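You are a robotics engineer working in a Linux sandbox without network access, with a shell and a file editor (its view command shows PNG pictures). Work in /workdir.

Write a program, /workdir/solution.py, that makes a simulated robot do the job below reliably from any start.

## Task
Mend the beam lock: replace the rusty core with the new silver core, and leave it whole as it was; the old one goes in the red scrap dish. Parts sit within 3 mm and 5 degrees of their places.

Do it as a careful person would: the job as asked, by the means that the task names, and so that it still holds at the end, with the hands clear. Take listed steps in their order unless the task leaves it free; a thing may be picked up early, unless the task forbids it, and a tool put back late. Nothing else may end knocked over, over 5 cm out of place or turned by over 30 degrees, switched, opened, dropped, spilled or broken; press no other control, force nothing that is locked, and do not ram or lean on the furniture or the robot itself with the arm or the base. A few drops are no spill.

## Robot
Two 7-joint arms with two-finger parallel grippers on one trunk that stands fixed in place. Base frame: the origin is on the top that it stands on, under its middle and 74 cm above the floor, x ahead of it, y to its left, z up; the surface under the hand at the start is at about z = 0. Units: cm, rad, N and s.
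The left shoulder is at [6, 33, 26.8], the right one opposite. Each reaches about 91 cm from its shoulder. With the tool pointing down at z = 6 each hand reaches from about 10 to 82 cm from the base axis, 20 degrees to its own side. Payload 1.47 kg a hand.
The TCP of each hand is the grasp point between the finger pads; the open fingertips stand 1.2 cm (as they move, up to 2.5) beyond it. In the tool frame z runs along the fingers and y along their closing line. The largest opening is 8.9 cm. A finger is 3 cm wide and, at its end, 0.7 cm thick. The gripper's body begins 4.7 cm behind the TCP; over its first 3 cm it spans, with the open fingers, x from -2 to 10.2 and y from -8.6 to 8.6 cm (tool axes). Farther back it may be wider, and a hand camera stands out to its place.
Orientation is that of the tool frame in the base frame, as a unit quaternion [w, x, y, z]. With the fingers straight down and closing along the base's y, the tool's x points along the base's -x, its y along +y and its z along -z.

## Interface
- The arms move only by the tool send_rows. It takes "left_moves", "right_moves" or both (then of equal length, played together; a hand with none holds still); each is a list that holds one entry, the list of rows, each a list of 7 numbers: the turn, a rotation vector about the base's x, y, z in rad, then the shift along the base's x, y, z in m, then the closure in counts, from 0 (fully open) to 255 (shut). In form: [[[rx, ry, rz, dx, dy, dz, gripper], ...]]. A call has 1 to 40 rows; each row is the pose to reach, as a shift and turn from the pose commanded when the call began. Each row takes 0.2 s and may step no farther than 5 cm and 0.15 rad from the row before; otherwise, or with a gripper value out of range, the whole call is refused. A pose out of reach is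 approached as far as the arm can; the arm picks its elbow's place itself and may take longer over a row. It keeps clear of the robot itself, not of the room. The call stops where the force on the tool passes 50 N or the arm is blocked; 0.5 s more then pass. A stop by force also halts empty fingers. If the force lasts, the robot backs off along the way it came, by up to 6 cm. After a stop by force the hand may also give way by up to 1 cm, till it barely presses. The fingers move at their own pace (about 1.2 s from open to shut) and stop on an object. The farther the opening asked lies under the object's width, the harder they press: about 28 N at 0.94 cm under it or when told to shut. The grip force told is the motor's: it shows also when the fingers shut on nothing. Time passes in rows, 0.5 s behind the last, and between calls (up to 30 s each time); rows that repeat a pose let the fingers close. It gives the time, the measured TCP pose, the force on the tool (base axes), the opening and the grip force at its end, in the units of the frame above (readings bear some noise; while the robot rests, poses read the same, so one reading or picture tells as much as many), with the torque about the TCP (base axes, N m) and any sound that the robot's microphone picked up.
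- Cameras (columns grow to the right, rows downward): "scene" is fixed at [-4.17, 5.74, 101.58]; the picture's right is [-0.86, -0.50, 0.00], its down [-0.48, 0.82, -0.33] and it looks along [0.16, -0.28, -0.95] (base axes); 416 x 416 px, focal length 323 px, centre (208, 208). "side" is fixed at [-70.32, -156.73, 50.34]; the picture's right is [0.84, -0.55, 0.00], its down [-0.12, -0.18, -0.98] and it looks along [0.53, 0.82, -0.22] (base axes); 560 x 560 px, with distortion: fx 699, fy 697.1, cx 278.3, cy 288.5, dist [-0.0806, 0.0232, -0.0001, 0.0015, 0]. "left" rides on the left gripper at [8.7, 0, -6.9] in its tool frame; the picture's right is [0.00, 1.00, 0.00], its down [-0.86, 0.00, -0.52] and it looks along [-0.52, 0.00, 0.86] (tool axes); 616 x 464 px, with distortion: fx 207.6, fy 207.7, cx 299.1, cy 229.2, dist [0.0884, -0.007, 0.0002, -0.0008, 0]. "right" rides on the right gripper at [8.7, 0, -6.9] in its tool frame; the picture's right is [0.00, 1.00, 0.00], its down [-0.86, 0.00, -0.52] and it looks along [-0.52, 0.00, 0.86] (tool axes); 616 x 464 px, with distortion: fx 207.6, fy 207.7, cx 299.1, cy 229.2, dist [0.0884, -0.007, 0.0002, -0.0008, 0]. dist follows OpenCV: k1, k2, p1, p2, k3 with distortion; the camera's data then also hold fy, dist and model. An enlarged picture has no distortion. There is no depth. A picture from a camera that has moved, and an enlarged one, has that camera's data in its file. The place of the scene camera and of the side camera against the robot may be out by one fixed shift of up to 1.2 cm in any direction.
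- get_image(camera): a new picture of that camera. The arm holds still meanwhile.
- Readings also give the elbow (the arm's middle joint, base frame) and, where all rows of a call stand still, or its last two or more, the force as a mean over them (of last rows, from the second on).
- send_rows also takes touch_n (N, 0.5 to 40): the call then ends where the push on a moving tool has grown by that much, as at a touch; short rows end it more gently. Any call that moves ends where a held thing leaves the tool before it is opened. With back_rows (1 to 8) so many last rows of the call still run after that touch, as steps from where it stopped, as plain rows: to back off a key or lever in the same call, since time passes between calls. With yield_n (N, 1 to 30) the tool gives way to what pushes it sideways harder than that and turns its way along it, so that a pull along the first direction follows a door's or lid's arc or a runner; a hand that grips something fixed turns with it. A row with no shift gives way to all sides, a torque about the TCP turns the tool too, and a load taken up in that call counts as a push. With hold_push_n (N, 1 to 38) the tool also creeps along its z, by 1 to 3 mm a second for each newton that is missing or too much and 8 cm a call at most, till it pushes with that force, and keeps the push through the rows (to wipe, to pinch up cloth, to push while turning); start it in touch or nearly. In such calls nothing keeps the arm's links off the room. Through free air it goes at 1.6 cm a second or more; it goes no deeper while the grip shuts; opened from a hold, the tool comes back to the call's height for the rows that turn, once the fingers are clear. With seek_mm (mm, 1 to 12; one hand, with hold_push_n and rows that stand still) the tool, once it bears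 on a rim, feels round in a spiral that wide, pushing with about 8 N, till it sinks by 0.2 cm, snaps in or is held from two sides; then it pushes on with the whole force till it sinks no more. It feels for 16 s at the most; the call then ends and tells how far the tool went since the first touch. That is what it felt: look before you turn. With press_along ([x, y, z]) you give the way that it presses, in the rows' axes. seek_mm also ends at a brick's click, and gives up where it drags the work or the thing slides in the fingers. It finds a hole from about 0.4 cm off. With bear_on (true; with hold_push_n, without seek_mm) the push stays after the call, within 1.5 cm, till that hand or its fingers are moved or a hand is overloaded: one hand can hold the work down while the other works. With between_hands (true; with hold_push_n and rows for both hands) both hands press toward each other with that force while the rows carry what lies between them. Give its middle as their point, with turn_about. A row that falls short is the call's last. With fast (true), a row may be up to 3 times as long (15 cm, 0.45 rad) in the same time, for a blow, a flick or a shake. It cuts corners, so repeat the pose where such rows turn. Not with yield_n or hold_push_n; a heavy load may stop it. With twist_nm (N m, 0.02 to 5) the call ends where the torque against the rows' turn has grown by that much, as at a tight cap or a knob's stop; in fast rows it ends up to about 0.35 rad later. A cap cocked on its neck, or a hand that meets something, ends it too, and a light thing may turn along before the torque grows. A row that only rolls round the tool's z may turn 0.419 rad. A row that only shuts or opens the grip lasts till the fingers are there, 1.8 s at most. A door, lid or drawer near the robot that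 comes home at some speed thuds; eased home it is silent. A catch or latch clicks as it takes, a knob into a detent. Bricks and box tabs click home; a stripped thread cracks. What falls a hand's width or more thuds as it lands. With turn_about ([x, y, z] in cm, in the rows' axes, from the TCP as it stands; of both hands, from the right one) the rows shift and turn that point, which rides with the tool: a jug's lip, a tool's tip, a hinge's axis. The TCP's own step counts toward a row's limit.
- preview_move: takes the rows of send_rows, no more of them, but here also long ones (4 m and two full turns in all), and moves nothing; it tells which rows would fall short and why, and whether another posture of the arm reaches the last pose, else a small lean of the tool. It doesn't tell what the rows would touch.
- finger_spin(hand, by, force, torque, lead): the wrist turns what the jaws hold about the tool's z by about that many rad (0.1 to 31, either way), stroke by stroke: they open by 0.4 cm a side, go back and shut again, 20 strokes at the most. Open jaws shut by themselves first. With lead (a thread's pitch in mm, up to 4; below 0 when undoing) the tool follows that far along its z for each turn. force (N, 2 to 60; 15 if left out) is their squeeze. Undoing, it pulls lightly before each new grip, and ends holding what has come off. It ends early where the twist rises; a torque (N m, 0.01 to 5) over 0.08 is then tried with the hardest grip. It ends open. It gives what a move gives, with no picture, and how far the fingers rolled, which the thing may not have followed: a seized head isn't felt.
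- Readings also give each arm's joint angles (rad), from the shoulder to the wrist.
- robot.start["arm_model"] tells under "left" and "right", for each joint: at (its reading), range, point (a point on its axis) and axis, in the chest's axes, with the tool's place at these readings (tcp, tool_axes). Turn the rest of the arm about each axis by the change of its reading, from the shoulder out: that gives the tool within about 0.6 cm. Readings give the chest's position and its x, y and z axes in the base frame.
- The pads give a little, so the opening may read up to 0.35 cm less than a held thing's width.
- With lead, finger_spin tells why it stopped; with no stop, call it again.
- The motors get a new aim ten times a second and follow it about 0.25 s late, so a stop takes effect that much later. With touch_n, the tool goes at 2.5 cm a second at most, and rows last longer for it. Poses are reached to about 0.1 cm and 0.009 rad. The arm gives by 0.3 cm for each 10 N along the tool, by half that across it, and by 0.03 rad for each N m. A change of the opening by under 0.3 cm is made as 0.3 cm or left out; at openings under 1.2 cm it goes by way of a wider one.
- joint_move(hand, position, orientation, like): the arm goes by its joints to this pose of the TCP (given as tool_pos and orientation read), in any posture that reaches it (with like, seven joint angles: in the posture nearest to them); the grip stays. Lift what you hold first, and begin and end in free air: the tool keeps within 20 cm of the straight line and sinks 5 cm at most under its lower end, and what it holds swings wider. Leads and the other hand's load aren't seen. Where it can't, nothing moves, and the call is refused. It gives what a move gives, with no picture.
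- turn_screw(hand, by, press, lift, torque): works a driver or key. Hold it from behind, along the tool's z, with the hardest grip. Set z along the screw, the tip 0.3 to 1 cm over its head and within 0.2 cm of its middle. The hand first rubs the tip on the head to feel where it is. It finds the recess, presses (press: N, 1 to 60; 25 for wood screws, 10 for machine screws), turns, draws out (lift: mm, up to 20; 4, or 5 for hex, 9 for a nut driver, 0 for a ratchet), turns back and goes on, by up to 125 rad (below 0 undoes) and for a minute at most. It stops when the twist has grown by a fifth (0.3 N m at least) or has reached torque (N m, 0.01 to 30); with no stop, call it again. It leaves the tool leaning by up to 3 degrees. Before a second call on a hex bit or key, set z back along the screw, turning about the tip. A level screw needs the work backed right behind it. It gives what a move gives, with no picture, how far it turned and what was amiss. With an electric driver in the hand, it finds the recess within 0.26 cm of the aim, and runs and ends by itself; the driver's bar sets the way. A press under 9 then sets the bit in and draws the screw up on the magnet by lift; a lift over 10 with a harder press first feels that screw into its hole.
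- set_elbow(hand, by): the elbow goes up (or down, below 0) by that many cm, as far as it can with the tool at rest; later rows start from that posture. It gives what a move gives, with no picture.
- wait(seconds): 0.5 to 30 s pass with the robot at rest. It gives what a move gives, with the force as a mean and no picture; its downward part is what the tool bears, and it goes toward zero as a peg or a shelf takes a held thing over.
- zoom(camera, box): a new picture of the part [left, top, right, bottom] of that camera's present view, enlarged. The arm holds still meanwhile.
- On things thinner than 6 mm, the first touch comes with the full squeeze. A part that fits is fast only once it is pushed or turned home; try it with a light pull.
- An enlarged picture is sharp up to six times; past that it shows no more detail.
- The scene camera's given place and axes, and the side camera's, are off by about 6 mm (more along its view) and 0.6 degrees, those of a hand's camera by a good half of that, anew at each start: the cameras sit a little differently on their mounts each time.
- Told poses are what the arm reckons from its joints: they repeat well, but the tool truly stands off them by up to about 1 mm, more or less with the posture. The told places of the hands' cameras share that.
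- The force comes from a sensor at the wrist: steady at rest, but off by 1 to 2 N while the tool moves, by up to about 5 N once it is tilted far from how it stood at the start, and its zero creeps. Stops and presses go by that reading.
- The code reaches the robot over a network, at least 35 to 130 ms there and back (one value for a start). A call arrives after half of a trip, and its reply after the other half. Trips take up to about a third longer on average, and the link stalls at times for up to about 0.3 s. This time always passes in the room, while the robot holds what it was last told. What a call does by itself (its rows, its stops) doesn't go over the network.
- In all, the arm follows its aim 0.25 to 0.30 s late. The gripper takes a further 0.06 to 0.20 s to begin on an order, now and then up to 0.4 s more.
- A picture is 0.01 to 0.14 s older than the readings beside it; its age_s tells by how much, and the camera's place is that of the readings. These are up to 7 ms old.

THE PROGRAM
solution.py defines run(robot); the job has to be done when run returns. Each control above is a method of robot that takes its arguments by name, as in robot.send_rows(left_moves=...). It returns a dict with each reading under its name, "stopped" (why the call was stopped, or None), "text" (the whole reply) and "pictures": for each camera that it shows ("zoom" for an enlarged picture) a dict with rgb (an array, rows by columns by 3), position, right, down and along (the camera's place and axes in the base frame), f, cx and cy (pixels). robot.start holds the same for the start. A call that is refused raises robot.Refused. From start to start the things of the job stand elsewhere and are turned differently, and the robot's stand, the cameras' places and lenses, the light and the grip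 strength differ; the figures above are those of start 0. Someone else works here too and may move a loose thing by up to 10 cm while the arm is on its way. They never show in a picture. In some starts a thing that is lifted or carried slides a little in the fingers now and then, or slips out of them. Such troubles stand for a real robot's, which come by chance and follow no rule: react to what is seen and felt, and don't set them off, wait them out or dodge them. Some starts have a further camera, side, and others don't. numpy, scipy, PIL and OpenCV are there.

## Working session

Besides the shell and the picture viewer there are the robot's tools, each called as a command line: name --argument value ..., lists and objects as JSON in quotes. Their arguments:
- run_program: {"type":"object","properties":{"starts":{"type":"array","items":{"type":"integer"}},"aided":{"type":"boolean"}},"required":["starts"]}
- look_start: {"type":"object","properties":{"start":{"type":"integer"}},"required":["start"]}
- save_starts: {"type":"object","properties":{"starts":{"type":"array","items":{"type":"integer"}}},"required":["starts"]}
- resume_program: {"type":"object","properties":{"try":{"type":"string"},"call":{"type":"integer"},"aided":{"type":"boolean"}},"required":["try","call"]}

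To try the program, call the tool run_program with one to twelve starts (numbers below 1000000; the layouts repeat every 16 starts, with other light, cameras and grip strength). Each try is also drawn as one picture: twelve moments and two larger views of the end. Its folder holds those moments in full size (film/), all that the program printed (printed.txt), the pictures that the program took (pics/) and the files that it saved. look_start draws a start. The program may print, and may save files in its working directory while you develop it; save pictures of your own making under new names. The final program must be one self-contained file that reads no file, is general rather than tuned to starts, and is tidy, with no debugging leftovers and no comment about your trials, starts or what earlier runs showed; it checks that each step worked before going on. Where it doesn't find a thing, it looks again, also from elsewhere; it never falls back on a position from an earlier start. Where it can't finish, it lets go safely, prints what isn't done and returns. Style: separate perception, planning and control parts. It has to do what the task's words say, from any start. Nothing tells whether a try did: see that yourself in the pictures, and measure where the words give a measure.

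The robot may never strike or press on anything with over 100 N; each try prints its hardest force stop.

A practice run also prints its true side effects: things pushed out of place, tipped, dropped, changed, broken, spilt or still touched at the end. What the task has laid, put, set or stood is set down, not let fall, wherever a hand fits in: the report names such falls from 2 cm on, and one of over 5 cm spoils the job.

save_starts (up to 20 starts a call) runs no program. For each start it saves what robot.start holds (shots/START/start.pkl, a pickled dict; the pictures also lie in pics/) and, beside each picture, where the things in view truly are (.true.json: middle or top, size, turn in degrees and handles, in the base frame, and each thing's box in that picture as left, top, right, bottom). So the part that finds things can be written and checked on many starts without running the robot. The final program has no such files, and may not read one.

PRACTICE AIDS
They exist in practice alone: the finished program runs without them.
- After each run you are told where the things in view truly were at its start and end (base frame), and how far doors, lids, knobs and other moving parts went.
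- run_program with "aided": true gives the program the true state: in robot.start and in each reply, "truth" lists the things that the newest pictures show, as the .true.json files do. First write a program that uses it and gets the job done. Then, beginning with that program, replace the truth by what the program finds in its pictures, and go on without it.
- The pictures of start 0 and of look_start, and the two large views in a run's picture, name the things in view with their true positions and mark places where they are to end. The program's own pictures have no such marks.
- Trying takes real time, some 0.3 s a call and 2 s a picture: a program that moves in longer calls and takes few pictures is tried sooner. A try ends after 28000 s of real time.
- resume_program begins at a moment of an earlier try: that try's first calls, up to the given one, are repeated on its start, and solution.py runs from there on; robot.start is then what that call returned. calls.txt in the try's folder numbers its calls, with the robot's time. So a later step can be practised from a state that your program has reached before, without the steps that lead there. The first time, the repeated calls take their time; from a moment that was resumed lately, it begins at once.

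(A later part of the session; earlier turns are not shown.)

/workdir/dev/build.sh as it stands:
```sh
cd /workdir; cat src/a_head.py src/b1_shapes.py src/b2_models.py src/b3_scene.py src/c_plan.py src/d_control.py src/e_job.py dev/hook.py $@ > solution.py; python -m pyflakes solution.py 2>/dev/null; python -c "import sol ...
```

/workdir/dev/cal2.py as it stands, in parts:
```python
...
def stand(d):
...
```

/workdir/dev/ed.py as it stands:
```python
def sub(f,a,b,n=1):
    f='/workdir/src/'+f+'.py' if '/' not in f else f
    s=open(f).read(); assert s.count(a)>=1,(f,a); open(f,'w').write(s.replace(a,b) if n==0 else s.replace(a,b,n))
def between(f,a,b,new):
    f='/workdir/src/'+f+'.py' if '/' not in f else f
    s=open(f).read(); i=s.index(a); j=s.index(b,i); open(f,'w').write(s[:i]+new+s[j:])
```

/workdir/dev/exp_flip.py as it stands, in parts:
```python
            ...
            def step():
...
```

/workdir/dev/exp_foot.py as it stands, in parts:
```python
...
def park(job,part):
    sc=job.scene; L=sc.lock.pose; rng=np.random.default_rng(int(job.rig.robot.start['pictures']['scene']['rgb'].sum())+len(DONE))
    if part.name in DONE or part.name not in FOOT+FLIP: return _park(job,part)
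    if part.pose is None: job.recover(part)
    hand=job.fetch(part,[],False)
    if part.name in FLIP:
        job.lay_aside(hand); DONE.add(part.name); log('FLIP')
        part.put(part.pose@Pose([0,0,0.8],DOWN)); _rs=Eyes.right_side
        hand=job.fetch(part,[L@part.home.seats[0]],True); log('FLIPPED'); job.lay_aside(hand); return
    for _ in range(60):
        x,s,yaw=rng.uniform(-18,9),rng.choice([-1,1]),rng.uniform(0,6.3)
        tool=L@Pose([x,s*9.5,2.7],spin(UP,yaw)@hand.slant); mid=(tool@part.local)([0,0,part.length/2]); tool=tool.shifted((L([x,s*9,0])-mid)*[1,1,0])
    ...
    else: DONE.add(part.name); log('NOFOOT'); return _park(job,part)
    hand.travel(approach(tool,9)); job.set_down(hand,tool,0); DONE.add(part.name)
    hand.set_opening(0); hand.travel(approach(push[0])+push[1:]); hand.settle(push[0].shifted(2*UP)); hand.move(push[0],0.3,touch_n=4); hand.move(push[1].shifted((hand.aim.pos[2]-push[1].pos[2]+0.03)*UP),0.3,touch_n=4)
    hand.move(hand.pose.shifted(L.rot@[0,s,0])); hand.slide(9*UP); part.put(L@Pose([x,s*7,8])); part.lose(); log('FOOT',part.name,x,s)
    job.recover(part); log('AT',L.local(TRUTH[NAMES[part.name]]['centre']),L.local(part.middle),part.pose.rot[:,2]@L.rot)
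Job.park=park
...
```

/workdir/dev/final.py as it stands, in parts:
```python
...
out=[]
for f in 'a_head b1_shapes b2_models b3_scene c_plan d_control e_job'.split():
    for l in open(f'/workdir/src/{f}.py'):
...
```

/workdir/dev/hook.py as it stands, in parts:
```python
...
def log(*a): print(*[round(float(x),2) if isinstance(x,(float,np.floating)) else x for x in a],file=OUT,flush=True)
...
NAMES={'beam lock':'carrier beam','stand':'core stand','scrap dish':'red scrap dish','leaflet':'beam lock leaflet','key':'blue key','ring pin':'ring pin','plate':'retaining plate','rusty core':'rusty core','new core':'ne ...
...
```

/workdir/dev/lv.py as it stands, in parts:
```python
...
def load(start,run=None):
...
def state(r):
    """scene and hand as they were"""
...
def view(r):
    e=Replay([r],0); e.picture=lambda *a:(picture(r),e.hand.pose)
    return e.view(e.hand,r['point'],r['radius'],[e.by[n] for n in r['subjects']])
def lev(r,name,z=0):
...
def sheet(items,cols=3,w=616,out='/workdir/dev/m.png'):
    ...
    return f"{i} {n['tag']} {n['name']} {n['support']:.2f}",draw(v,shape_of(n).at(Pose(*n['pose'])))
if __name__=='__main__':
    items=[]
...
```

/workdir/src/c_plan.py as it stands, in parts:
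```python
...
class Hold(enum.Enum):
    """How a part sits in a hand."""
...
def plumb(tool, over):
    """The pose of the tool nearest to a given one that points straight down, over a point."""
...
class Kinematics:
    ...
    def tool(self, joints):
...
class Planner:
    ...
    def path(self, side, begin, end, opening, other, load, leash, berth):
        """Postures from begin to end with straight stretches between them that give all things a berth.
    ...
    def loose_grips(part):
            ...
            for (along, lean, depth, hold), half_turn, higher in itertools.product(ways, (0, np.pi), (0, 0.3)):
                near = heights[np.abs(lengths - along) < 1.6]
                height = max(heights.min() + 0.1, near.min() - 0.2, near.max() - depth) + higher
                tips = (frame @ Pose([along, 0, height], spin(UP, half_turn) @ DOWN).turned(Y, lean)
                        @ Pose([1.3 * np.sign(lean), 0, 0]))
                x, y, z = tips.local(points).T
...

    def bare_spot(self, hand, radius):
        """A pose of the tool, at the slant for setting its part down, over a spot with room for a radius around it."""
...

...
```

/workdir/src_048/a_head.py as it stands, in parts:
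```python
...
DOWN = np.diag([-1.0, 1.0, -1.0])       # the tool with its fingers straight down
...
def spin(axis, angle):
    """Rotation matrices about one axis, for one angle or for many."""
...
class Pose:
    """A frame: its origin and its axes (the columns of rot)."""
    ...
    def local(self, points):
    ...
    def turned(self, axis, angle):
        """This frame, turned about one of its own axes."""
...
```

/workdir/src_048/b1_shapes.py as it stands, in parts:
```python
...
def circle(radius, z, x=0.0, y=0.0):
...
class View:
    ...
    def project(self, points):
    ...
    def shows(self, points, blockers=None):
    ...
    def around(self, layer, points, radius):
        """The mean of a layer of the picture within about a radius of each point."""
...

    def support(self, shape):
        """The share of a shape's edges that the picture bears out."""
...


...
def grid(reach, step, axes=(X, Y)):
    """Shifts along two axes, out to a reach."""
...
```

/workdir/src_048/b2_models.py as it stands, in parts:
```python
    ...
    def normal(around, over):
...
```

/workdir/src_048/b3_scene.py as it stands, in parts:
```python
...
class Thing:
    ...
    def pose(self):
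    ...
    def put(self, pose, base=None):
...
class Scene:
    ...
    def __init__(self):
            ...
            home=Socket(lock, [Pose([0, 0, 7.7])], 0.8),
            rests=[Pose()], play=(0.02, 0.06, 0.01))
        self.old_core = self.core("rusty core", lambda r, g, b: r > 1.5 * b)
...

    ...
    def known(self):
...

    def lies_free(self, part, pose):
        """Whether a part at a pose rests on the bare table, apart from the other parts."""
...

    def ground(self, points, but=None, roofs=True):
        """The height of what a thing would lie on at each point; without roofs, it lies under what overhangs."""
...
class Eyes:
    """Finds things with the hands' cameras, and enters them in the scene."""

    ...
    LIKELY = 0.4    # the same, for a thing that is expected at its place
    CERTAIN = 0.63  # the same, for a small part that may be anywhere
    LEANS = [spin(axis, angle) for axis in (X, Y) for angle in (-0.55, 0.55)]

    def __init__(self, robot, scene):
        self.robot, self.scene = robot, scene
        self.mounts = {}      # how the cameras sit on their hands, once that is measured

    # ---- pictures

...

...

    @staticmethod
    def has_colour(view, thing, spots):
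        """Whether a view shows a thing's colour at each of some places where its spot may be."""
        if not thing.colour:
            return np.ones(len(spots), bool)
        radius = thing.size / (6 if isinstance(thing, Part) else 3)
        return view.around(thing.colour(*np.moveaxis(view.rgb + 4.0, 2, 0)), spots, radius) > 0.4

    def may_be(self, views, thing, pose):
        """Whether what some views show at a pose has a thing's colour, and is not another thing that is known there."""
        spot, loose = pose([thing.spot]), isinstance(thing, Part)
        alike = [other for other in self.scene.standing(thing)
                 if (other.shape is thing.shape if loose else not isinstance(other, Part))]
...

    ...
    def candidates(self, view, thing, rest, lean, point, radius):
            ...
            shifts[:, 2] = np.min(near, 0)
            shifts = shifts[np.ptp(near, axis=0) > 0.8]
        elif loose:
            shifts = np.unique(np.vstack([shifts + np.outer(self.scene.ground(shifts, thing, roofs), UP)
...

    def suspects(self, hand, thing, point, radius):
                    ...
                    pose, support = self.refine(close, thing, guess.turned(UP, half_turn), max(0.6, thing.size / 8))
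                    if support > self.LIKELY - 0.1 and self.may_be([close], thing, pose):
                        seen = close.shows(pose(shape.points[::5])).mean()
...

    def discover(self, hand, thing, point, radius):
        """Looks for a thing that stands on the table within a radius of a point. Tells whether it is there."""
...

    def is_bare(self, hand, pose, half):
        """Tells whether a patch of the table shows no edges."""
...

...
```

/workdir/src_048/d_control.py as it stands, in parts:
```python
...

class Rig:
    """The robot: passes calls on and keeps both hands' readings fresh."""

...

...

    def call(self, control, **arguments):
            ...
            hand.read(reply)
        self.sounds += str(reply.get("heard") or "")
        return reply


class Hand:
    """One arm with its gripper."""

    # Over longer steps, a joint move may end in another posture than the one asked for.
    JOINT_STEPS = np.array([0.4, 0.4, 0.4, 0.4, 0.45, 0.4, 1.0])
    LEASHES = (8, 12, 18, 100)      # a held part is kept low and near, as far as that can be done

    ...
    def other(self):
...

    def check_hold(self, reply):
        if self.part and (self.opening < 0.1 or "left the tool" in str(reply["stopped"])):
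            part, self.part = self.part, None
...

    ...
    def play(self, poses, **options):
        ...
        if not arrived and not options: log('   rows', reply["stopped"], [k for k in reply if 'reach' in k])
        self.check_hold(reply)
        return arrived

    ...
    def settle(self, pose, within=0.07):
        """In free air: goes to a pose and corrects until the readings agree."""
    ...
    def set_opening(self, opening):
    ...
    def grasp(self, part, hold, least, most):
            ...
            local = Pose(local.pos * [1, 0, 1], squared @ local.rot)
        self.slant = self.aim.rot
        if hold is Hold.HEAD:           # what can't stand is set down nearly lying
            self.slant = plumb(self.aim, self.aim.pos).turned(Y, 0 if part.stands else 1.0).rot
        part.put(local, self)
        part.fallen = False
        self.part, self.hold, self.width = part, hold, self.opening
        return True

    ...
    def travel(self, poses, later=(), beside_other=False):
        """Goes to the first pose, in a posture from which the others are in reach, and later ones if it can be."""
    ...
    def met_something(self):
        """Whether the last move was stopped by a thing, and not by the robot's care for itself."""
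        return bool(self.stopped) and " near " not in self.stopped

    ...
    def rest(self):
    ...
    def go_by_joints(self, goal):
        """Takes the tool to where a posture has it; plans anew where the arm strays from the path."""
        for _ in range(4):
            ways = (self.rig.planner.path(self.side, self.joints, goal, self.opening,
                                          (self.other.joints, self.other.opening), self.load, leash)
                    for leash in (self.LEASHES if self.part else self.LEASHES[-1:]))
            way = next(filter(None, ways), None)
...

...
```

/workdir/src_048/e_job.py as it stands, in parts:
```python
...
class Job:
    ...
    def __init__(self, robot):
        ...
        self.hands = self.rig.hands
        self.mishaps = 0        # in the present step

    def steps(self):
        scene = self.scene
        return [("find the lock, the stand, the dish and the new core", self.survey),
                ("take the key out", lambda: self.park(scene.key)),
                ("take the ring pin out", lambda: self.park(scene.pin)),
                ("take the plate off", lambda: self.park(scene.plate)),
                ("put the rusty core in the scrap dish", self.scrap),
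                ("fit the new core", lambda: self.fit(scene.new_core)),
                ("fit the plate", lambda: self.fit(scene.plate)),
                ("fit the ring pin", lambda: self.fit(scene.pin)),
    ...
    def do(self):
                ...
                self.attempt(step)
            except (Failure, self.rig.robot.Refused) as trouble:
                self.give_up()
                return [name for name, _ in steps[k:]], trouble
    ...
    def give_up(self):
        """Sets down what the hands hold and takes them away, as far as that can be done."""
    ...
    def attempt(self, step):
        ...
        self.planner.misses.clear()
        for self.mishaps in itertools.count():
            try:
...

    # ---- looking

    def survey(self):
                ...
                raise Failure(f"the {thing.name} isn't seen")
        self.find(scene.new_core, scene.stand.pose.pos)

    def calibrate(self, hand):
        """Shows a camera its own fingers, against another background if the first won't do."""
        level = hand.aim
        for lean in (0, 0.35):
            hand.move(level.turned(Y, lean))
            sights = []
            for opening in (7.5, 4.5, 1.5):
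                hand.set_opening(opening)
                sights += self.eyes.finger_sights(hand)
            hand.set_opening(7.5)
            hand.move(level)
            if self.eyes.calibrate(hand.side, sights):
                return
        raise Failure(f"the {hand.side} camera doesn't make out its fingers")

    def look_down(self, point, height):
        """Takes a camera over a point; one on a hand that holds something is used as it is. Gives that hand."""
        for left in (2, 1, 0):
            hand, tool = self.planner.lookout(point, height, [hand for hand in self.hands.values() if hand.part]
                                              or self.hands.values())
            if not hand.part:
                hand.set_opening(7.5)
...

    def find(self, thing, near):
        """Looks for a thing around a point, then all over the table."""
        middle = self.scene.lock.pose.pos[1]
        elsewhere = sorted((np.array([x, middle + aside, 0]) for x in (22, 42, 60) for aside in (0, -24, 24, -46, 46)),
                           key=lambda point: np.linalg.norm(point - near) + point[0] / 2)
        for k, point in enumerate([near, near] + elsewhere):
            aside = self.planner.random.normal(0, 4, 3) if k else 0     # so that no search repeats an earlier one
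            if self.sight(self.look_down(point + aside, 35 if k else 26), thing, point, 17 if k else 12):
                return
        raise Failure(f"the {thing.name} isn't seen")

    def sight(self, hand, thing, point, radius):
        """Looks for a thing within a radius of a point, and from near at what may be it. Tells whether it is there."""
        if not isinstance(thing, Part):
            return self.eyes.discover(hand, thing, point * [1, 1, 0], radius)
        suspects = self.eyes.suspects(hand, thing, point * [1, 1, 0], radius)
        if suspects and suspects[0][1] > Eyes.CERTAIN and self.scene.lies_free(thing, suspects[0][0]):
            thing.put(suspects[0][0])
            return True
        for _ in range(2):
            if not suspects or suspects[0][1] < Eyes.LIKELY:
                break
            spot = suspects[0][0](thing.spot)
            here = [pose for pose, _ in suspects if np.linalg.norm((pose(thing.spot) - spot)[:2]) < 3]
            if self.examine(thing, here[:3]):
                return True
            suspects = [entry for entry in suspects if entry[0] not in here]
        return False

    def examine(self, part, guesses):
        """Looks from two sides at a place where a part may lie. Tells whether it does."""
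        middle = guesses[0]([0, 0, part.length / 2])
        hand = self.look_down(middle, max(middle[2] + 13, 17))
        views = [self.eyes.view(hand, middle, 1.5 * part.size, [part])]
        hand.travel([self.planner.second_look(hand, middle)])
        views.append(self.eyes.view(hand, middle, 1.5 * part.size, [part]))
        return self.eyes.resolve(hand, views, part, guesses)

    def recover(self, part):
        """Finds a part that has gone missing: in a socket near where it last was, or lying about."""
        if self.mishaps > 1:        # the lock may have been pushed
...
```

```bash
cd /workdir/dev; python - <<'E'
from ed import *
# ---------- control
sub('d_control','''class Rig:''','''class Missing(Failure):
    """A search of the whole table has been in vain."""


class Rig:''')
sub('d_control','''        self.sounds += str(reply.get("heard") or "")
        return reply
''','''        self.sounds += str(reply.get("heard") or "")
        return reply

    def check_holds(self, reply):
        for hand in self.hands.values():
            hand.check_hold(str(reply["stopped"]))
''')
sub('d_control','''    def check_hold(self, reply):
        if self.part and (self.opening < 0.1 or "left the tool" in str(reply["stopped"])):''','''    def check_hold(self, stop):
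        if self.part and (self.opening < 0.1 or ("left the tool" in stop and self.other.side + " hand" not in stop)):''')
sub('d_control','        self.check_hold(reply)\n','        self.rig.check_holds(reply)\n',0)
sub('d_control','''        return bool(self.stopped) and " near " not in self.stopped''','''        return bool(self.stopped) and " near " not in self.stopped and "left the tool" not in self.stopped''')
sub('d_control','''            ways = (self.rig.planner.path(self.side, self.joints, goal, self.opening,
                                          (self.other.joints, self.other.opening), self.load, leash)
                    for leash in (self.LEASHES if self.part else self.LEASHES[-1:]))''','''            ways = (self.rig.planner.path(self.side, self.joints, goal, self.opening,
                                          (self.other.joints, self.other.opening), self.load, leash, berth)
                    for leash, berth in (self.LEASHES if self.part else self.LEASHES[-2:]))''')
sub('d_control','''    LEASHES = (8, 12, 18, 100)      # a held part is kept low and near, as far as that can be done''','''    # Leashes and berths for joint paths: a held part is kept low and near, and things far, as well as can be.
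    LEASHES = [(8, 3), (12, 3), (18, 3), (100, 3), (100, 1.2)]''')
sub('d_control','''        self.slant = self.aim.rot
        if hold is Hold.HEAD:           # what can't stand is set down nearly lying
            self.slant = plumb(self.aim, self.aim.pos).turned(Y, 0 if part.stands else 1.0).rot
        part.put(local, self)
''','''        part.put(local, self)
        self.slant = self.rig.planner.slant(part, hold, self.aim)
''')
sub('c_plan','''    def bare_spot(self''','''    @staticmethod
    def slant(part, hold, tool):
        """The tool's axes for setting down a part that it has just taken, so that the part has no far way to topple."""
        upright = plumb(tool, tool.pos)
        if hold is Hold.HEAD:
            return upright.turned(Y, 0 if part.stands else 1.0).rot
        if part.stem:
            return tool.rot
        leans = [upright.turned(axis, angle).rot for axis, angle in ((Y, 1.0), (Y, 0.5), (Y, -0.5), (X, 0.7), (X, -0.7))]
        return max([tool.rot] + leans, key=lambda rot: np.abs((rot @ part.local.rot)[2, 2] + 0.01))

    def bare_spot(self''')
sub('c_plan','''                near = heights[np.abs(lengths - along) < 1.6]
''','''                near = heights[np.abs(lengths - along) < 1.6]
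                if not len(near):
                    continue
''')
# ---------- perception
sub('b1_shapes','''    def support(self, shape):''','''    def differences(self, earlier, points):
        """Which pixels differ, by more than shading, from an earlier view that shows some points from the same place."""
        warp = cv2.findHomography(earlier.project(points), self.project(points))[0]
        size, slack = tuple(self.size), np.ones((5, 5))
        old = cv2.warpPerspective(earlier.levels, warp, size, borderMode=cv2.BORDER_REPLICATE)
        shading = cv2.medianBlur(cv2.resize(self.levels - old, None, fx=0.05, fy=0.05, interpolation=cv2.INTER_AREA), 5)
        new = self.levels - cv2.resize(shading, size)
        return np.maximum(new - cv2.dilate(old, slack), cv2.erode(old, slack) - new).max(2) > 0.1

    def support(self, shape):''')
sub('b3_scene','''            rests=[Pose()], play=''','''            rests=[Pose(), Pose([0, 0, 1.68], spin(Y, np.pi / 2)), Pose([0, 0, 4.18], spin(X, np.pi / 2))],
            play=''')
sub('b3_scene','''    LEANS = [spin(axis, angle) for axis in (X, Y) for angle in (-0.55, 0.55)]''','''    LEANS = [spin(axis, angle) for angle in (0.5, 1.0) for axis in (X, Y, -Y)]''')
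sub('b3_scene','''        self.mounts = {}      # how the cameras sit on their hands, once that is measured
''','''        self.mounts = {}        # how the cameras sit on their hands, once that is measured
''')
sub('b3_scene','''            shifts = shifts[np.ptp(near, axis=0) > 0.8]
''','''            if radius > 8:      # in a wide search, only where there is a step to lean on
                shifts = shifts[np.ptp(near, axis=0) > 0.8]
''')
sub('b3_scene','''    def is_bare(self''','''    def overview(self, hand):
        """Views that together show the table under a hand."""
        return [self.view(hand, np.array([x, hand.aim.pos[1] + aside, 0]), 24) for x in (8, 40) for aside in (-18, 18)]

    def changes(self, pairs, accounted):
        """Places where earlier and present views, given in pairs, differ; the largest changes first.

        What shows at some points that are accounted for is left out."""
        points = grid(70, 1) + [0, self.scene.lock.pose.pos[1], 0]
        points = points[(points[:, 0] > -6) & (points[:, 0] < 62)]
        points[:, 2] = self.scene.ground(points) + 0.6
        areas, places = np.zeros(len(points)), []
        for earlier, view in pairs:
            seen = view.shows(points) & earlier.shows(points, [])
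            if seen.sum() > 100:
                differs = view.differences(earlier, points[seen]).astype(np.uint8)
                for pixel in view.project(accounted[view.shows(accounted, [])]).astype(int):
                    cv2.circle(differs, pixel, 12, 0, -1)
                areas[seen] = np.maximum(areas[seen], 16 * view.around(differs, points[seen], 2))
        while areas.max() > 0.4:
            log('   change', points[areas.argmax()], areas.max())
            places.append(points[areas > 0.9 * areas.max()][0])
            areas[np.linalg.norm((points - places[-1])[:, :2], axis=1) < 6] = 0
        return places

    def is_bare(self''')
sub('b3_scene','''    def lies_free(self''','''    def parts_points(self):
        """Points all over the parts whose places are known."""
        return np.vstack([part.pose(part.shape.points[::8]) for part in self.known() if isinstance(part, Part)])

    def lies_free(self''')
E
grep -n "places.append" ../src/b3_scene.py
```

```text
425:            places.append(points[areas > 0.9 * areas.max()][0])
```

```bash
cd /workdir/dev; python - <<'E'
from ed import *
sub('b3_scene','''            places.append(points[areas > 0.9 * areas.max()][0])
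            areas[np.linalg.norm((points - places[-1])[:, :2], axis=1) < 6] = 0
''','''            away = np.linalg.norm((points - points[areas.argmax()])[:, :2], axis=1)
            places.append(np.average(points, 0, areas * (away < 5)))
            areas[away < 7] = 0
''')
sub('e_job','''        self.mishaps = 0        # in the present step
''','''        self.mishaps = 0        # in the present step
        self.memories = []      # how the table looked before the work: hand, posture, views
        self.first_points = None    # on the parts as they were then
''')
sub('e_job','''            except (Failure, self.rig.robot.Refused) as trouble:
                self.give_up()''','''            except (Failure, self.rig.robot.Refused, ValueError) as trouble:
                self.give_up()''')
between('e_job','''        for self.mishaps in itertools.count():''','''    # ---- looking''','''        self.mishaps = 0
        while True:
            try:
                return step()
            except (Failure, self.rig.robot.Refused) as trouble:
                log('  TROUBLE', trouble)
                self.mishaps += 4 if isinstance(trouble, Missing) else 1
                if self.mishaps > self.MOST_MISHAPS:
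                    raise

''')
sub('e_job','''        self.find(scene.new_core, scene.stand.pose.pos)

''','''        self.find(scene.new_core, scene.stand.pose.pos)
        self.remember()

    def remember(self):
        """Takes pictures of the whole table, by which to tell later where something has fallen."""
        self.first_points, self.memories = self.scene.parts_points(), []
        for hand, aside in zip(self.hands.values(), (22, -22)):
            with contextlib.suppress(NoWay):
                hand.travel([Pose([25, self.scene.lock.pose.pos[1] + aside, self.SURVEY_HEIGHT], DOWN).turned(Y, 0.25)])
                self.memories.append((hand, hand.joints, self.eyes.overview(hand)))

    def changes(self):
        """Takes those pictures again. Gives the places where something new shows."""
        pairs = []
        for hand, joints, views in self.memories:
            hand.set_opening(7.5)
            hand.other.rest()
            if hand.go_by_joints(joints):
                hand.settle(hand.arm.tool(joints))
                pairs += zip(views, self.eyes.overview(hand))
        return self.eyes.changes(pairs, np.vstack([self.first_points, self.scene.parts_points()]))

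''')
between('e_job','''    def find(self, thing, near):''','''    def examine(self''','''    def find(self, thing, near):
        """Looks for a thing in one place after another."""
        for point, height, radius, least in self.looks(thing, near):
            aside = self.planner.random.normal(0, radius / 4, 3) * (self.mishaps > 1)   # so that no look repeats one
            with contextlib.suppress(NoWay):
                if self.sight(self.look_down(point + aside, height), thing, point, radius, least):
                    return
        raise Missing(f"the {thing.name} isn't seen")

    def looks(self, thing, near):
        """Where to look: around a point, where the table has changed, and all over the table.

        Each look has its point, its height, its radius and the support from which a suspect is examined."""
        yield near, 26, 12, Eyes.LIKELY
        if isinstance(thing, Part) and self.memories:
            for point in self.changes()[:5]:
                yield point, point[2] + 20, 6, Eyes.POSSIBLE
        middle = self.scene.lock.pose.pos[1]
        elsewhere = [np.array([x, middle + aside, 0]) for x in (20, 40, 58) for aside in (0, -24, 24, -46, 46)]
        for point in sorted(elsewhere, key=lambda point: np.linalg.norm(point - near) + point[0] / 2):
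            yield point, 33, 15, Eyes.LIKELY

    def sight(self, hand, thing, point, radius, least=Eyes.LIKELY):
        """Looks for a thing within a radius of a point, and from near at what may be it. Tells whether it is there."""
        if not isinstance(thing, Part):
            return self.eyes.discover(hand, thing, point * [1, 1, 0], radius)
        suspects = self.eyes.suspects(hand, thing, point * [1, 1, 0], radius)
        if suspects and suspects[0][1] > Eyes.CERTAIN and self.scene.lies_free(thing, suspects[0][0]):
            thing.put(suspects[0][0])
            return True
        for _ in range(2):
            if not suspects or suspects[0][1] < least:
                break
            spot = suspects[0][0](thing.spot)
            here = [pose for pose, _ in suspects if np.linalg.norm((pose(thing.spot) - spot)[:2]) < 3]
            if self.examine(thing, here[:3]):
                return True
            suspects = [entry for entry in suspects if entry[0] not in here]
        return False

''')
sub('b3_scene','''    CERTAIN = 0.63  # the same, for a small part that may be anywhere
''','''    CERTAIN = 0.63  # the same, for a small part that may be anywhere
    POSSIBLE = 0.3  # the same, for a part of which only a rough pose has been tried
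''')
sub('b3_scene','self.LIKELY - 0.1 and','self.POSSIBLE and')
E
cat > exp_chg.py <<'E'

# always goes by the changes
_looks=Job.looks
def looks(job,thing,near):
    it=_looks(job,thing,near)
    if job.memories and isinstance(thing,Part): next(it)
    for k,l in enumerate(it):
        log('  LOOK',thing.name,l[0],l[1:], TRUTH.get(NAMES[thing.name],{}).get('centre'))
        if k>7: raise Missing('enough')
        yield l
Job.looks=looks
Job.MOST_MISHAPS=7
E
cd ..; sh dev/build.sh dev/drop2.py dev/exp_chg.py
```

```text
(no output)
```

```bash
cd /workdir/dev; python - <<'E'
from ed import *
sub('e_job','''        self.memories = []      # how the table looked before the work: hand, posture, views''','''        self.memories = []      # how the table looked before the work: hand, posture, pose, views''')
sub('e_job','''self.memories.append((hand, hand.joints, self.eyes.overview(hand)))''','''self.memories.append((hand, hand.joints, hand.pose, self.eyes.overview(hand)))''')
sub('e_job','''        for hand, joints, views in self.memories:''','''        for hand, joints, pose, views in self.memories:''')
sub('e_job','''hand.settle(hand.arm.tool(joints))''','''hand.settle(pose)''')
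E
cd ..; sh dev/build.sh dev/drop2.py dev/exp_chg.py
```

```text
(no output)
```

run_program --starts '[3,9]' --aided true

```text
start 3: the program ran to its end; ended at 1574 s after 1119 calls; force stops 0; side effects: none; picture: runs/049_start3/film.png
truly, at the start (base frame, cm): carrier beam middle [23.5, -13.8, 4.2], turned -81.0 degrees; new silver core middle [26.5, 28.1, 0.9], turned -83.0 degrees; retaining plate middle [23.5, -13.8, 8.1], turned -81.0 degrees; ring pin middle [26.3, -13.4, 8.5], turned -81.0 degrees; blue key middle [23.5, -13.8, 8.8], turned -81.0 degrees; rusty core middle [23.5, -13.8, 6.9], turned -81.0 degrees; scrap dish top [17.3, -47.2, 0.4], turned -112.0 degrees; beam lock leaflet middle [43.8, -11.5, 13.3], turned -88.0 degrees; red scrap dish middle [17.3, -47.2, 1.5], turned -112.0 degrees; core stand middle [20.5, 18.2, 1.2], turned -114.0 degrees; green t-shirt middle [31.3, -74.7, 4.1], its own corners (two of the hem, then the upper outer ends) [[44.4, -74.8, 0.3], [29.7, -77.1, 0.2], [40.9, -64.2, 0.1], [39.8, -81.4, 0.1]], the middle of its top edge [18.2, -72.1, 0.8], 13% lying open
truly, at the end (base frame, cm): carrier beam middle [23.5, -13.8, 4.2], turned -81.0 degrees; new silver core middle [23.5, -13.8, 6.9], turned 99.0 degrees; retaining plate middle [23.5, -13.8, 8.1], turned -81.0 degrees; ring pin middle [26.2, -13.4, 8.6], turned -80.0 degrees; blue key middle [23.5, -13.9, 8.8], turned -81.0 degrees; rusty core middle [17.4, -47.2, 2.0], turned 166.0 degrees; scrap dish top [17.3, -47.2, 0.4], turned -112.0 degrees; beam lock leaflet middle [43.8, -11.5, 13.3], turned -88.0 degrees
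The new core is in the lock, the lock is whole again, and the rusty core is in the scrap dish.
  TROUBLE the new core left the fingers
  TROUBLE the new core left the fingers
  TROUBLE the key left the fingers
  TROUBLE the fingers missed the key
  TROUBLE the key is not where it was
 cpu 354

start 9: the program ran to its end; ended at 1188 s after 873 calls; force stops 0; side effects: none; picture: runs/049_start9/film.png
truly, at the start (base frame, cm): carrier beam middle [16.5, -4.7, 4.2], turned -90.0 degrees; new silver core middle [18.1, 36.3, 0.9], turned -94.0 degrees; retaining plate middle [16.5, -4.7, 8.1], turned -90.0 degrees; blue key middle [16.5, -4.7, 8.8], turned -90.0 degrees; scrap dish top [20.6, -33.5, 0.4], turned -96.0 degrees; beam lock leaflet middle [41.4, 1.0, 13.3], turned -91.0 degrees; red scrap dish middle [20.6, -33.5, 1.5], turned -96.0 degrees; core stand middle [20.4, 26.1, 1.2], turned -70.0 degrees
truly, at the end (base frame, cm): carrier beam middle [16.5, -4.7, 4.2], turned -90.0 degrees; new silver core middle [16.5, -4.7, 6.9], turned 91.0 degrees; retaining plate middle [16.5, -4.7, 8.1], turned -90.0 degrees; ring pin middle [19.3, -4.7, 8.5], turned -89.0 degrees; blue key middle [16.5, -4.6, 8.8], turned 91.0 degrees; scrap dish top [20.6, -33.5, 0.4], turned -96.0 degrees
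The new core is in the lock, the lock is whole again, and the rusty core is in the scrap dish.
  TROUBLE the rusty core left the fingers
  TROUBLE the plate left the fingers
  TROUBLE the plate left the fingers
  TROUBLE the key left the fingers
 cpu 157
```

```bash
cd /workdir; for s in 3 9; do echo == $s; grep "DROP\|change\|LOOK\|TROUBLE\|resolve\|  pick" runs/049_start$s/log.txt | cut -c1-150; done
```

```text
== 3
  LOOK new core [20.47 18.18 -0.02] (26, 12, 0.4) [26.5, 28.1, 0.9]
   STOP 130 send_rows stopped in row 27 (right hand): the force on the tool changed by as much as was asked; the commanded pose now lies on the row's 
   STOP 177 send_rows stopped in row 26 (left hand): the force on the tool changed by as much as was asked; the commanded pose now lies on the row's l
   STOP 212 send_rows stopped in row 21 (left hand): the force on the tool changed by as much as was asked; the commanded pose now lies on the row's l
   STOP 252 send_rows stopped in row 21 (right hand): the force on the tool changed by as much as was asked; the commanded pose now lies on the row's 
   [43] resolve r rusty core 0.8 err [ 0.04  0.01 -0.06] yaw -50.1 tilt 0.4/0
   [44] resolve r rusty core 0.8 err [ 0.04  0.01 -0.06] yaw -50.1 tilt 0.4/0
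  pick right 0.89 [-1.51 -0.23] skew 0.0 lean -1.0 2.22 Hold.END
DROP new core [24.53, -3.68, 19.65]
  TROUBLE the new core left the fingers
   change [ 30.   -72.78   0.6 ] 12.57
   change [ 37.   -74.78   0.6 ] 9.15
   change [ 23.   -75.78   0.6 ] 3.84
   change [29.   -5.78  0.6 ] 2.59
   change [ 48.   -60.78   0.6 ] 1.68
   change [ 60.   -52.78   0.6 ] 1.49
   change [ 24.   -68.78   0.6 ] 1.49
   change [ 24.   -11.78   8.32] 1.4
   change [ 53.   -50.78   0.6 ] 1.32
   change [ 43.   -51.78   0.6 ] 1.27
   change [ 17.   -45.78   0.86] 0.61
   change [59.   24.22  0.6 ] 0.52
   change [-5.    2.22  0.6 ] 0.52
  LOOK new core [ 30.36 -71.49   0.6 ] (np.float64(20.6), 6, 0.3) [28.0, -5.7, 0.9]
   [64] resolve r new core 0.31 err [  4.68 -62.77   3.45] yaw 117.4 tilt 32.1/81
   [65] resolve r new core 0.31 err [  4.68 -62.77   3.45] yaw 117.4 tilt 32.1/81
   [66] resolve r new core 0.33 err [  8.72 -66.05   3.26] yaw 108.6 tilt 55.4/81
   [67] resolve r new core 0.33 err [  8.72 -66.05   3.26] yaw 108.6 tilt 55.4/81
  LOOK new core [ 38.27 -74.17   0.6 ] (np.float64(20.6), 6, 0.3) [28.0, -5.7, 0.9]
   [72] resolve r new core 0.33 err [  7.4  -67.39   0.91] yaw -115.2 tilt 155.6/81
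   [73] resolve r new core 0.33 err [  7.4  -67.39   0.91] yaw -115.2 tilt 155.6/81
   [74] resolve r new core 0.33 err [ 10.81 -70.57   2.5 ] yaw 161.2 tilt 42.7/81
   [75] resolve r new core 0.33 err [ 10.81 -70.57   2.5 ] yaw 161.2 tilt 42.7/81
  LOOK new core [ 22.11 -75.46   0.6 ] (np.float64(20.6), 6, 0.3) [28.0, -5.7, 0.9]
  LOOK new core [28.51 -5.37  2.45] (np.float64(22.45330308627979), 6, 0.3) [28.0, -5.7, 0.9]
  pick right -3.03 [2.01 0.19] skew -0.91 lean -1.0 3.81 Hold.BODY
  TROUBLE the new core left the fingers
   change [ 30.   -72.79   0.6 ] 12.53
   change [ 37.   -74.79   0.6 ] 10.1
   change [29.   -4.79  0.6 ] 5.32
   change [ 23.   -75.79   0.6 ] 4.12
   change [ 25.   -21.79   5.56] 1.65
   change [22.   -8.79  5.56] 1.57
   change [ 24.   -68.79   0.6 ] 1.45
   change [-4.    2.21  0.6 ] 0.67
   change [ 26.   -14.79   8.3 ] 0.54
  LOOK new core [ 30.4  -71.49   0.6 ] (np.float64(20.6), 6, 0.3) [28.7, -5.2, 0.9]
   [101] resolve r new core 0.34 err [  6.44 -68.     0.29] yaw -173.0 tilt 47.1/81
   [102] resolve r new core 0.34 err [  6.44 -68.     0.29] yaw -173.0 tilt 47.1/81
   [103] resolve r new core 0.33 err [  3.84 -62.74   3.3 ] yaw 162.9 tilt 28.2/81
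   [104] resolve r new core 0.33 err [  3.84 -62.74   3.3 ] yaw 162.9 tilt 28.2/81
  LOOK new core [ 38.46 -74.27   0.6 ] (np.float64(20.6), 6, 0.3) [28.7, -5.2, 0.9]
   [110] resolve r new core 0.41 err [ 11.1  -71.21   3.28] yaw -136.3 tilt 28.3/81
   [111] resolve r new core 0.41 err [ 11.1  -71.21   3.28] yaw -136.3 tilt 28.3/81
   [112] resolve r new core 0.31 err [  7.66 -65.91   3.6 ] yaw 129.3 tilt 39.4/81
   [113] resolve r new core 0.31 err [  7.66 -65.91   3.6 ] yaw 129.3 tilt 39.4/81
  LOOK new core [28.45 -4.57  2.42] (np.float64(22.418036378445137), 6, 0.3) [28.7, -5.2, 0.9]
   [119] resolve r new core 0.7 err [ 0.02  0.04 -0.09] yaw 12.5 tilt 81.0/81
   [120] resolve r new core 0.7 err [ 0.02  0.04 -0.09] yaw 12.5 tilt 81.0/81
  pick left -1.28 [1.49 0.13] skew -0.97 lean -1.0 4.38 Hold.BODY
   STOP 586 send_rows stopped in row 20 (left hand): the force on the tool changed by as much as was asked; the commanded pose now lies on the row's l
   [127] resolve l new core 0.61 err [ 0.01  0.05 -0.04] yaw -1.4 tilt 82.1/81
   [128] resolve l new core 0.61 err [ 0.01  0.05 -0.04] yaw -1.4 tilt 82.1/81
  pick left 0.24 [-1.23  1.36] skew -0.0 lean -1.0 2.22 Hold.END
   STOP 641 send_rows stopped in row 30 (right hand): the force on the tool changed by as much as was asked; the commanded pose now lies on the row's 
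   STOP 686 send_rows stopped in row 20 (left hand): the force on the tool changed by as much as was asked; the commanded pose now lies on the row's l
   STOP 707 send_rows stopped in row 17 (left hand): the force on the tool changed by as much as was asked; the commanded pose now lies on the row's l
   STOP 762 send_rows stopped in row 20 (right hand): the force on the tool changed by as much as was asked; the commanded pose now lies on the row's 
DROP key [18.28, 11.34, 18.54]
  TROUBLE the key left the fingers
   change [ 30.   -72.76   0.6 ] 12.58
   change [ 37.   -74.76   0.6 ] 10.33
   change [20.   14.24  1.5 ] 7.79
   change [ 23.   -75.76   0.6 ] 3.84
   change [ 24.   -68.76   0.6 ] 1.42
   change [ 24.   -10.76   5.59] 0.48
  LOOK key [ 30.32 -71.5    0.6 ] (np.float64(20.6), 6, 0.3) [19.9, 12.7, 2.0]
  LOOK key [ 38.52 -74.42   0.6 ] (np.float64(20.6), 6, 0.3) [19.9, 12.7, 2.0]
  LOOK key [20.09 13.84  1.65] (np.float64(21.65290246908394), 6, 0.3) [19.9, 12.7, 2.0]
   [163] resolve r key 0.68 err [-0.08  0.06 -0.03] yaw -0.3 tilt 90.0/90
   [164] resolve r key 0.68 err [-0.08  0.06 -0.03] yaw -0.3 tilt 90.0/90
  pick left 0.91 [-0.38 -1.91] skew 0.0 lean -1.0 1.6 Hold.END
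  TROUBLE the fingers missed the key
  TROUBLE the key is not where it was
   change [ 30.  -70.8   0.6] 12.69
   change [ 36.  -74.8   0.6] 10.69
   change [20.  14.2  1.5] 6.36
   change [ 23.  -75.8   0.6] 3.6
   change [42.  23.2  0.6] 2.43
   change [45.  31.2  0.6] 1.89
   change [57.  24.2  0.6] 1.74
   change [ 22.   -31.8    7.63] 1.62
   change [49.  22.2  0.6] 1.3
   change [ 43.  -51.8   0.6] 1.27
   change [ 60.  -52.8   0.6] 1.22
   change [ 48.  -60.8   0.6] 1.18
   change [ 50.  -50.8   0.6] 1.18
   change [ 17.   -45.8    0.86] 0.83
   change [ 23.  -68.8   0.6] 0.81
   change [ 24.   -10.8    5.57] 0.43
  LOOK key [ 30.16 -71.18   0.6 ] (np.float64(20.6), 6, 0.3) [19.9, 12.8, 2.1]
  LOOK key [ 37.86 -74.24   0.6 ] (np.float64(20.6), 6, 0.3) [19.9, 12.8, 2.1]
  LOOK key [20.03 13.92  1.66] (np.float64(21.6565522217559), 6, 0.3) [19.9, 12.8, 2.1]
   [181] resolve r key 0.67 err [-0.01  0.01 -0.04] yaw 156.0 tilt 90.5/90
   [182] resolve r key 0.67 err [-0.01  0.01 -0.04] yaw 156.0 tilt 90.5/90
  pick left 0.22 [-0.39 -1.91] skew -0.0 lean -1.0 1.21 Hold.END
   STOP 1035 send_rows stopped in row 13 (right hand): the force on the tool changed by as much as was asked; the commanded pose now lies on the row's
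   STOP 1046 send_rows stopped in row 11 (right hand): the force on the tool changed by as much as was asked; the commanded pose now lies on the row's
   STOP 1054 send_rows stopped in row 9 (right hand): the force on the tool changed by as much as was asked; the commanded pose now lies on the row's 
   STOP 1065 send_rows stopped in row 7 (right hand): the force on the tool changed by as much as was asked; the commanded pose now lies on the row's 
   STOP 1075 send_rows stopped in row 10 (right hand): the force on the tool changed by as much as was asked; the commanded pose now lies on the row's
== 9
  LOOK new core [20.43 26.2   0.  ] (26, 12, 0.4) [18.1, 36.3, 0.9]
   STOP 142 send_rows stopped in row 26 (left hand): the force on the tool changed by as much as was asked; the commanded pose now lies on the row's l
   STOP 185 send_rows stopped in row 28 (right hand): the force on the tool changed by as much as was asked; the commanded pose now lies on the row's 
   STOP 226 send_rows stopped in row 21 (left hand): the force on the tool changed by as much as was asked; the commanded pose now lies on the row's l
  TROUBLE the rusty core left the fingers
   STOP 264 send_rows stopped in row 20 (left hand): the force on the tool changed by as much as was asked; the commanded pose now lies on the row's l
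   [43] resolve l rusty core 0.76 err [ 0.12 -0.06  0.06] yaw -152.5 tilt 0.4/0
   [44] resolve l rusty core 0.76 err [ 0.12 -0.06  0.06] yaw -152.5 tilt 0.4/0
  pick left 0.88 [1.52 0.15] skew 0.0 lean -1.0 2.22 Hold.END
   STOP 348 send_rows stopped in row 32 (right hand): the force on the tool changed by as much as was asked; the commanded pose now lies on the row's 
DROP plate [33.95, -28.71, 5.69]
  TROUBLE the plate left the fingers
   change [ 35.   -27.66   0.6 ] 15.24
   change [ 28.   -27.66   0.6 ] 3.08
   change [ 39.   -65.66   0.6 ] 1.64
   change [ 32.   -63.66   0.6 ] 1.42
   change [ 61.   -47.66   0.6 ] 1.26
   change [15.   -3.66  8.33] 1.08
   change [ 42.   -50.66   0.6 ] 1.04
   change [ 54.   -44.66   0.6 ] 1.0
   change [ 34.   -20.66   0.6 ] 1.0
   change [ 43.   -43.66   0.6 ] 0.69
   change [ 24.   -36.66   0.93] 0.62
  LOOK plate [ 34.37 -27.87   0.6 ] (np.float64(20.6), 6, 0.3) [33.8, -27.9, 0.4]
  TROUBLE the plate left the fingers
   [68] resolve r plate 0.29 err [-3.31  1.85 -0.22] yaw -99.0 tilt 20.0/168
   [69] resolve r plate 0.29 err [-3.31  1.85 -0.22] yaw -99.0 tilt 20.0/168
   change [22.   -5.68  5.21] 15.37
   change [24.    1.32  0.6 ] 3.61
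   change [ 23.   -12.68   0.6 ] 1.54
   change [14.   -3.68  8.31] 1.13
   change [ 38.   -45.68   0.6 ] 0.99
   change [ 60.   -46.68   0.6 ] 0.84
   change [ 46.   -53.68   0.6 ] 0.55
   change [ 1.   -0.68  0.6 ] 0.44
  LOOK plate [23.34 -5.88  2.21] (np.float64(22.209350864158598), 6, 0.3) [20.0, -5.0, 8.3]
   [80] resolve r plate 0.72 err [-0.06 -0.04 -0.09] yaw -0.2 tilt 166.8/168
   [81] resolve r plate 0.72 err [-0.06 -0.04 -0.09] yaw -0.2 tilt 166.8/168
  pick left 0.78 [3.64 0.59] skew 0.03 lean -1.0 4.4 Hold.END
   STOP 571 send_rows stopped in row 19 (right hand): the force on the tool changed by as much as was asked; the commanded pose now lies on the row's 
   STOP 589 send_rows stopped in row 16 (right hand): the force on the tool changed by as much as was asked; the commanded pose now lies on the row's 
   STOP 632 send_rows stopped in row 10 (right hand): the force on the tool changed by as much as was asked; the commanded pose now lies on the row's 
   STOP 641 send_rows stopped in row 16 (right hand): the force on the tool changed by as much as was asked; the commanded pose now lies on the row's 
DROP key [18.65, 14.8, 18.54]
  TROUBLE the key left the fingers
   change [32.   3.3  0.6] 9.17
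   change [19.   21.3   2.93] 1.95
   change [25.   25.3   1.53] 1.79
   change [16.   1.3  5.6] 0.85
   change [50.  45.3  0.6] 0.65
   change [ 39.  -65.7   0.6] 0.64
   change [ 35.  -21.7   0.6] 0.59
   change [59.  35.3  0.6] 0.5
  LOOK key [31.03  3.49  0.6 ] (np.float64(20.6), 6, 0.3) [31.6, 4.1, 1.2]
  pick left -1.11 [-1.5 -0. ] skew -1.0 lean -1.0 6.29 Hold.BODY
   STOP 763 send_rows stopped in row 21 (left hand): the force on the tool changed by as much as was asked; the commanded pose now lies on the row's l
   [114] resolve l key 0.62 err [-0.02  0.02  0.06] yaw -179.9 tilt 89.9/90
   [115] resolve l key 0.62 err [-0.02  0.02  0.06] yaw -179.9 tilt 89.9/90
  pick left 0.91 [-1.46  1.29] skew 0.0 lean -1.0 1.71 Hold.END
   STOP 789 send_rows stopped in row 12 (left hand): the force on the tool changed by as much as was asked; the commanded pose now lies on the row's l
   closing [ 0.02  0.   -0.13] stopped in row 12 (left hand): the force on the tool changed by as much as was asked; the commanded pose now lies on th
   STOP 828 send_rows stopped in row 16 (right hand): the force on the tool changed by as much as was asked; the commanded pose now lies on the row's 
```

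```bash
cd /workdir/dev; cat > chg.py <<'E'
from lv import *
def sets(L):
    idx=[i for i,r in enumerate(L) if r['radius']==24 and not r['subjects']]
    return [idx[k:k+8] for k in range(0,len(idx),8)]
def masks(L,ref,now):
    sc,hand,by=state(L[now[0]]); sc0=state(L[ref[0]])[0]
    for t in sc.things:
        if t.name not in L[now[0]]['scene']: t.put(None)
    acc=np.vstack([sc0.parts_points(),sc.parts_points()])
    points = grid(70, 1) + [0, sc.lock.pose.pos[1], 0]; points = points[(points[:, 0] > -6) & (points[:, 0] < 62)]; points[:, 2] = sc.ground(points) + 0.6
    out=[]
    for a,b in zip(ref,now):
        e,v=view(L[a]),view(L[b]); seen=v.shows(points)&e.shows(points,[])
        d=v.differences(e,points[seen]).astype(np.uint8)
        for px in v.project(acc[v.shows(acc,[])]).astype(int): cv2.circle(d,px,12,0,-1)
        im=v.rgb.copy(); im[d>0]=(0.5*im[d>0]+[128,0,128]).clip(0,255); out.append((f'{b}',im))
    return out
if __name__=='__main__':
    L=load(sys.argv[1]); S=sets(L); print(S)
    sheet(masks(L,S[0],S[int(sys.argv[2])]),4,410)
E
python chg.py 3 1
```

```text
[[17, 18, 19, 20, 21, 22, 23, 24], [49, 50, 51, 52, 53, 54, 55, 56], [86, 87, 88, 89, 90, 91, 92, 93], [151, 152, 153, 154, 155, 156, 157, 158], [169, 170, 171, 172, 173, 174, 175, 176]]
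```

View /workdir/dev/m.png

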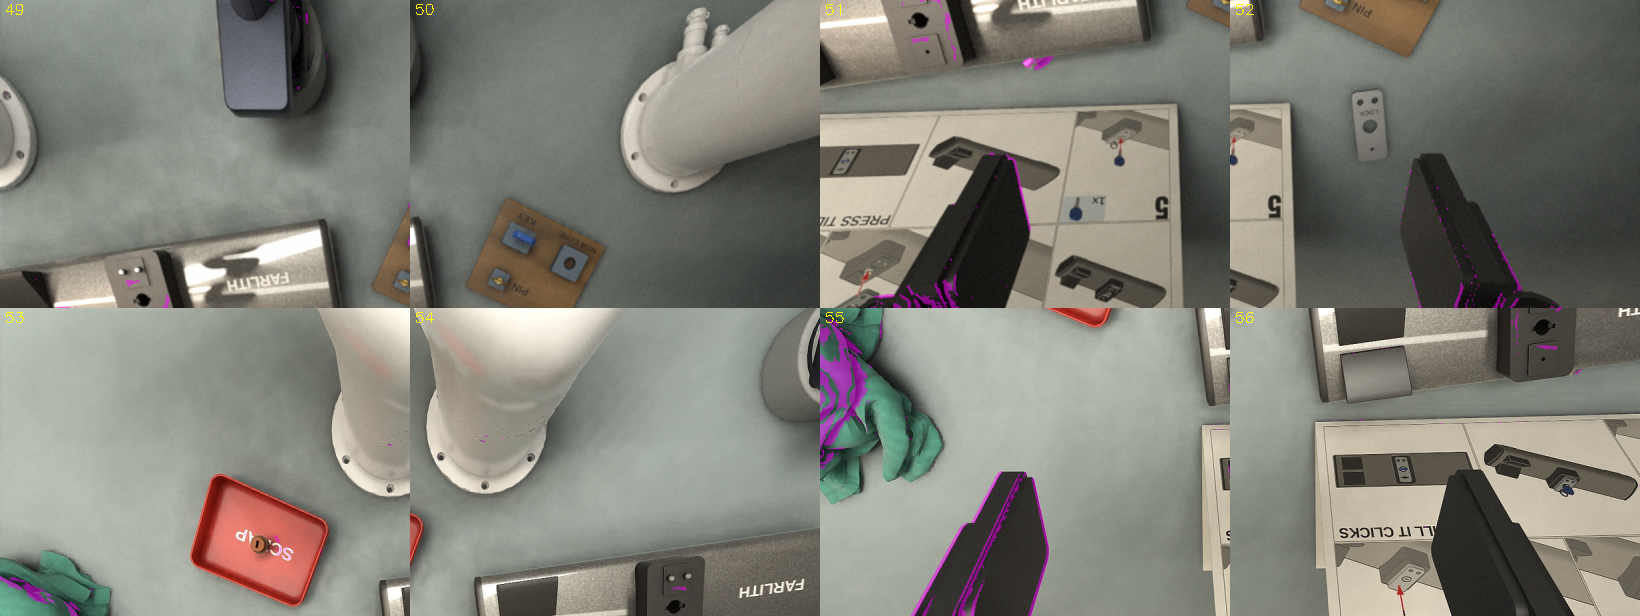

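```bash
cd /workdir/dev; python - <<'E'
from ed import *
between('b3_scene','''    def changes(self, pairs''','''    def is_bare(self''','''    def changes(self, pairs, accounted, near):
        """Places where earlier and present views, given in pairs, differ; first the large changes near a point.

        Things that are accounted for, each given by its points, are left out."""
        points = grid(70, 1) + [0, self.scene.lock.pose.pos[1], 0]
        points = points[(points[:, 0] > -6) & (points[:, 0] < 62)]
        points[:, 2] = self.scene.ground(points) + 0.6
        areas, places = np.zeros(len(points)), []
        for earlier, view in pairs:
            seen = view.shows(points) & earlier.shows(points, [])
            if seen.sum() > 100:
                differs = view.differences(earlier, points[seen]).astype(np.uint8)
                for thickness in (cv2.FILLED, 24):
                    for some in accounted:
                        cv2.drawContours(differs, [cv2.convexHull(view.project(some).astype(np.int32))], 0, 0, thickness)
                areas[seen] = np.maximum(areas[seen], 16 * view.around(differs, points[seen], 2))
        while areas.max() > 0.4:
            away = np.linalg.norm((points - points[areas.argmax()])[:, :2], axis=1)
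            place = np.average(points, 0, areas * (away < 5))
            places.append((min(areas.max(), 4) / (10 + np.linalg.norm((place - near)[:2])), place))
            log('   change', place, areas.max(), places[-1][0])
            areas[away < 7] = 0
        return [place for _, place in sorted(places, key=lambda entry: -entry[0])]

''')
sub('b3_scene','''        """Points all over the parts whose places are known."""
        return np.vstack([part.pose(part.shape.points[::8]) for part in self.known() if isinstance(part, Part)])''','''        """The points of each part whose place is known."""
        return [part.pose(part.shape.points) for part in self.known() if isinstance(part, Part)]''')
sub('e_job','''        self.first_points = None    # on the parts as they were then''','''        self.first_points = []  # of the parts as they were then''')
sub('e_job','''            with contextlib.suppress(NoWay):
                hand.travel([Pose([25, self''','''            hand.set_opening(0)
            with contextlib.suppress(NoWay):
                hand.travel([Pose([25, self''')
sub('e_job','''    def changes(self):''','''    def changes(self, near):''')
sub('e_job','''            hand.set_opening(7.5)
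            hand.other.rest()''','''            hand.set_opening(0)
            hand.other.rest()''')
sub('e_job','''np.vstack([self.first_points, self.scene.parts_points()]))''','''self.first_points + self.scene.parts_points(), near)''')
sub('e_job','''self.changes()[:5]''','''self.changes(near)[:5]''')
E
grep -n -A9 "pick left 0.91 \[-0.38" ../runs/049_start3/log.txt | cut -c1-150; python lv.py 3: 163 165 166 167 182 183
```

```text
431:  pick left 0.91 [-0.38 -1.91] skew 0.0 lean -1.0 1.6 Hold.END
432-   closing [-0.02 -0.02 -0.39] None
433-   grasp 0.2 0.46 0.75
434-   [166] locate l key 0.41 err [-0.2   0.13  0.04] yaw 110.2 tilt 91.9/90
435-  TROUBLE the fingers missed the key
436-   [167] locate l key 0.39 err [-0.05  0.17  0.01] yaw 116.0 tilt 91.9/90
437-  TROUBLE the key is not where it was
438-   by joints left None [ 0.68 -0.59  0.4   2.94  0.32  0.78 -0.97] [ 0.66  0.16  0.58  1.99 -0.1   1.02 -1.85] 0.84
439-   [168] locate l beam lock 0.73 err [-0.06 -0.  ] yaw -0.3 tilt 0.0/0
440-   change [ 30.  -70.8   0.6] 12.69
```

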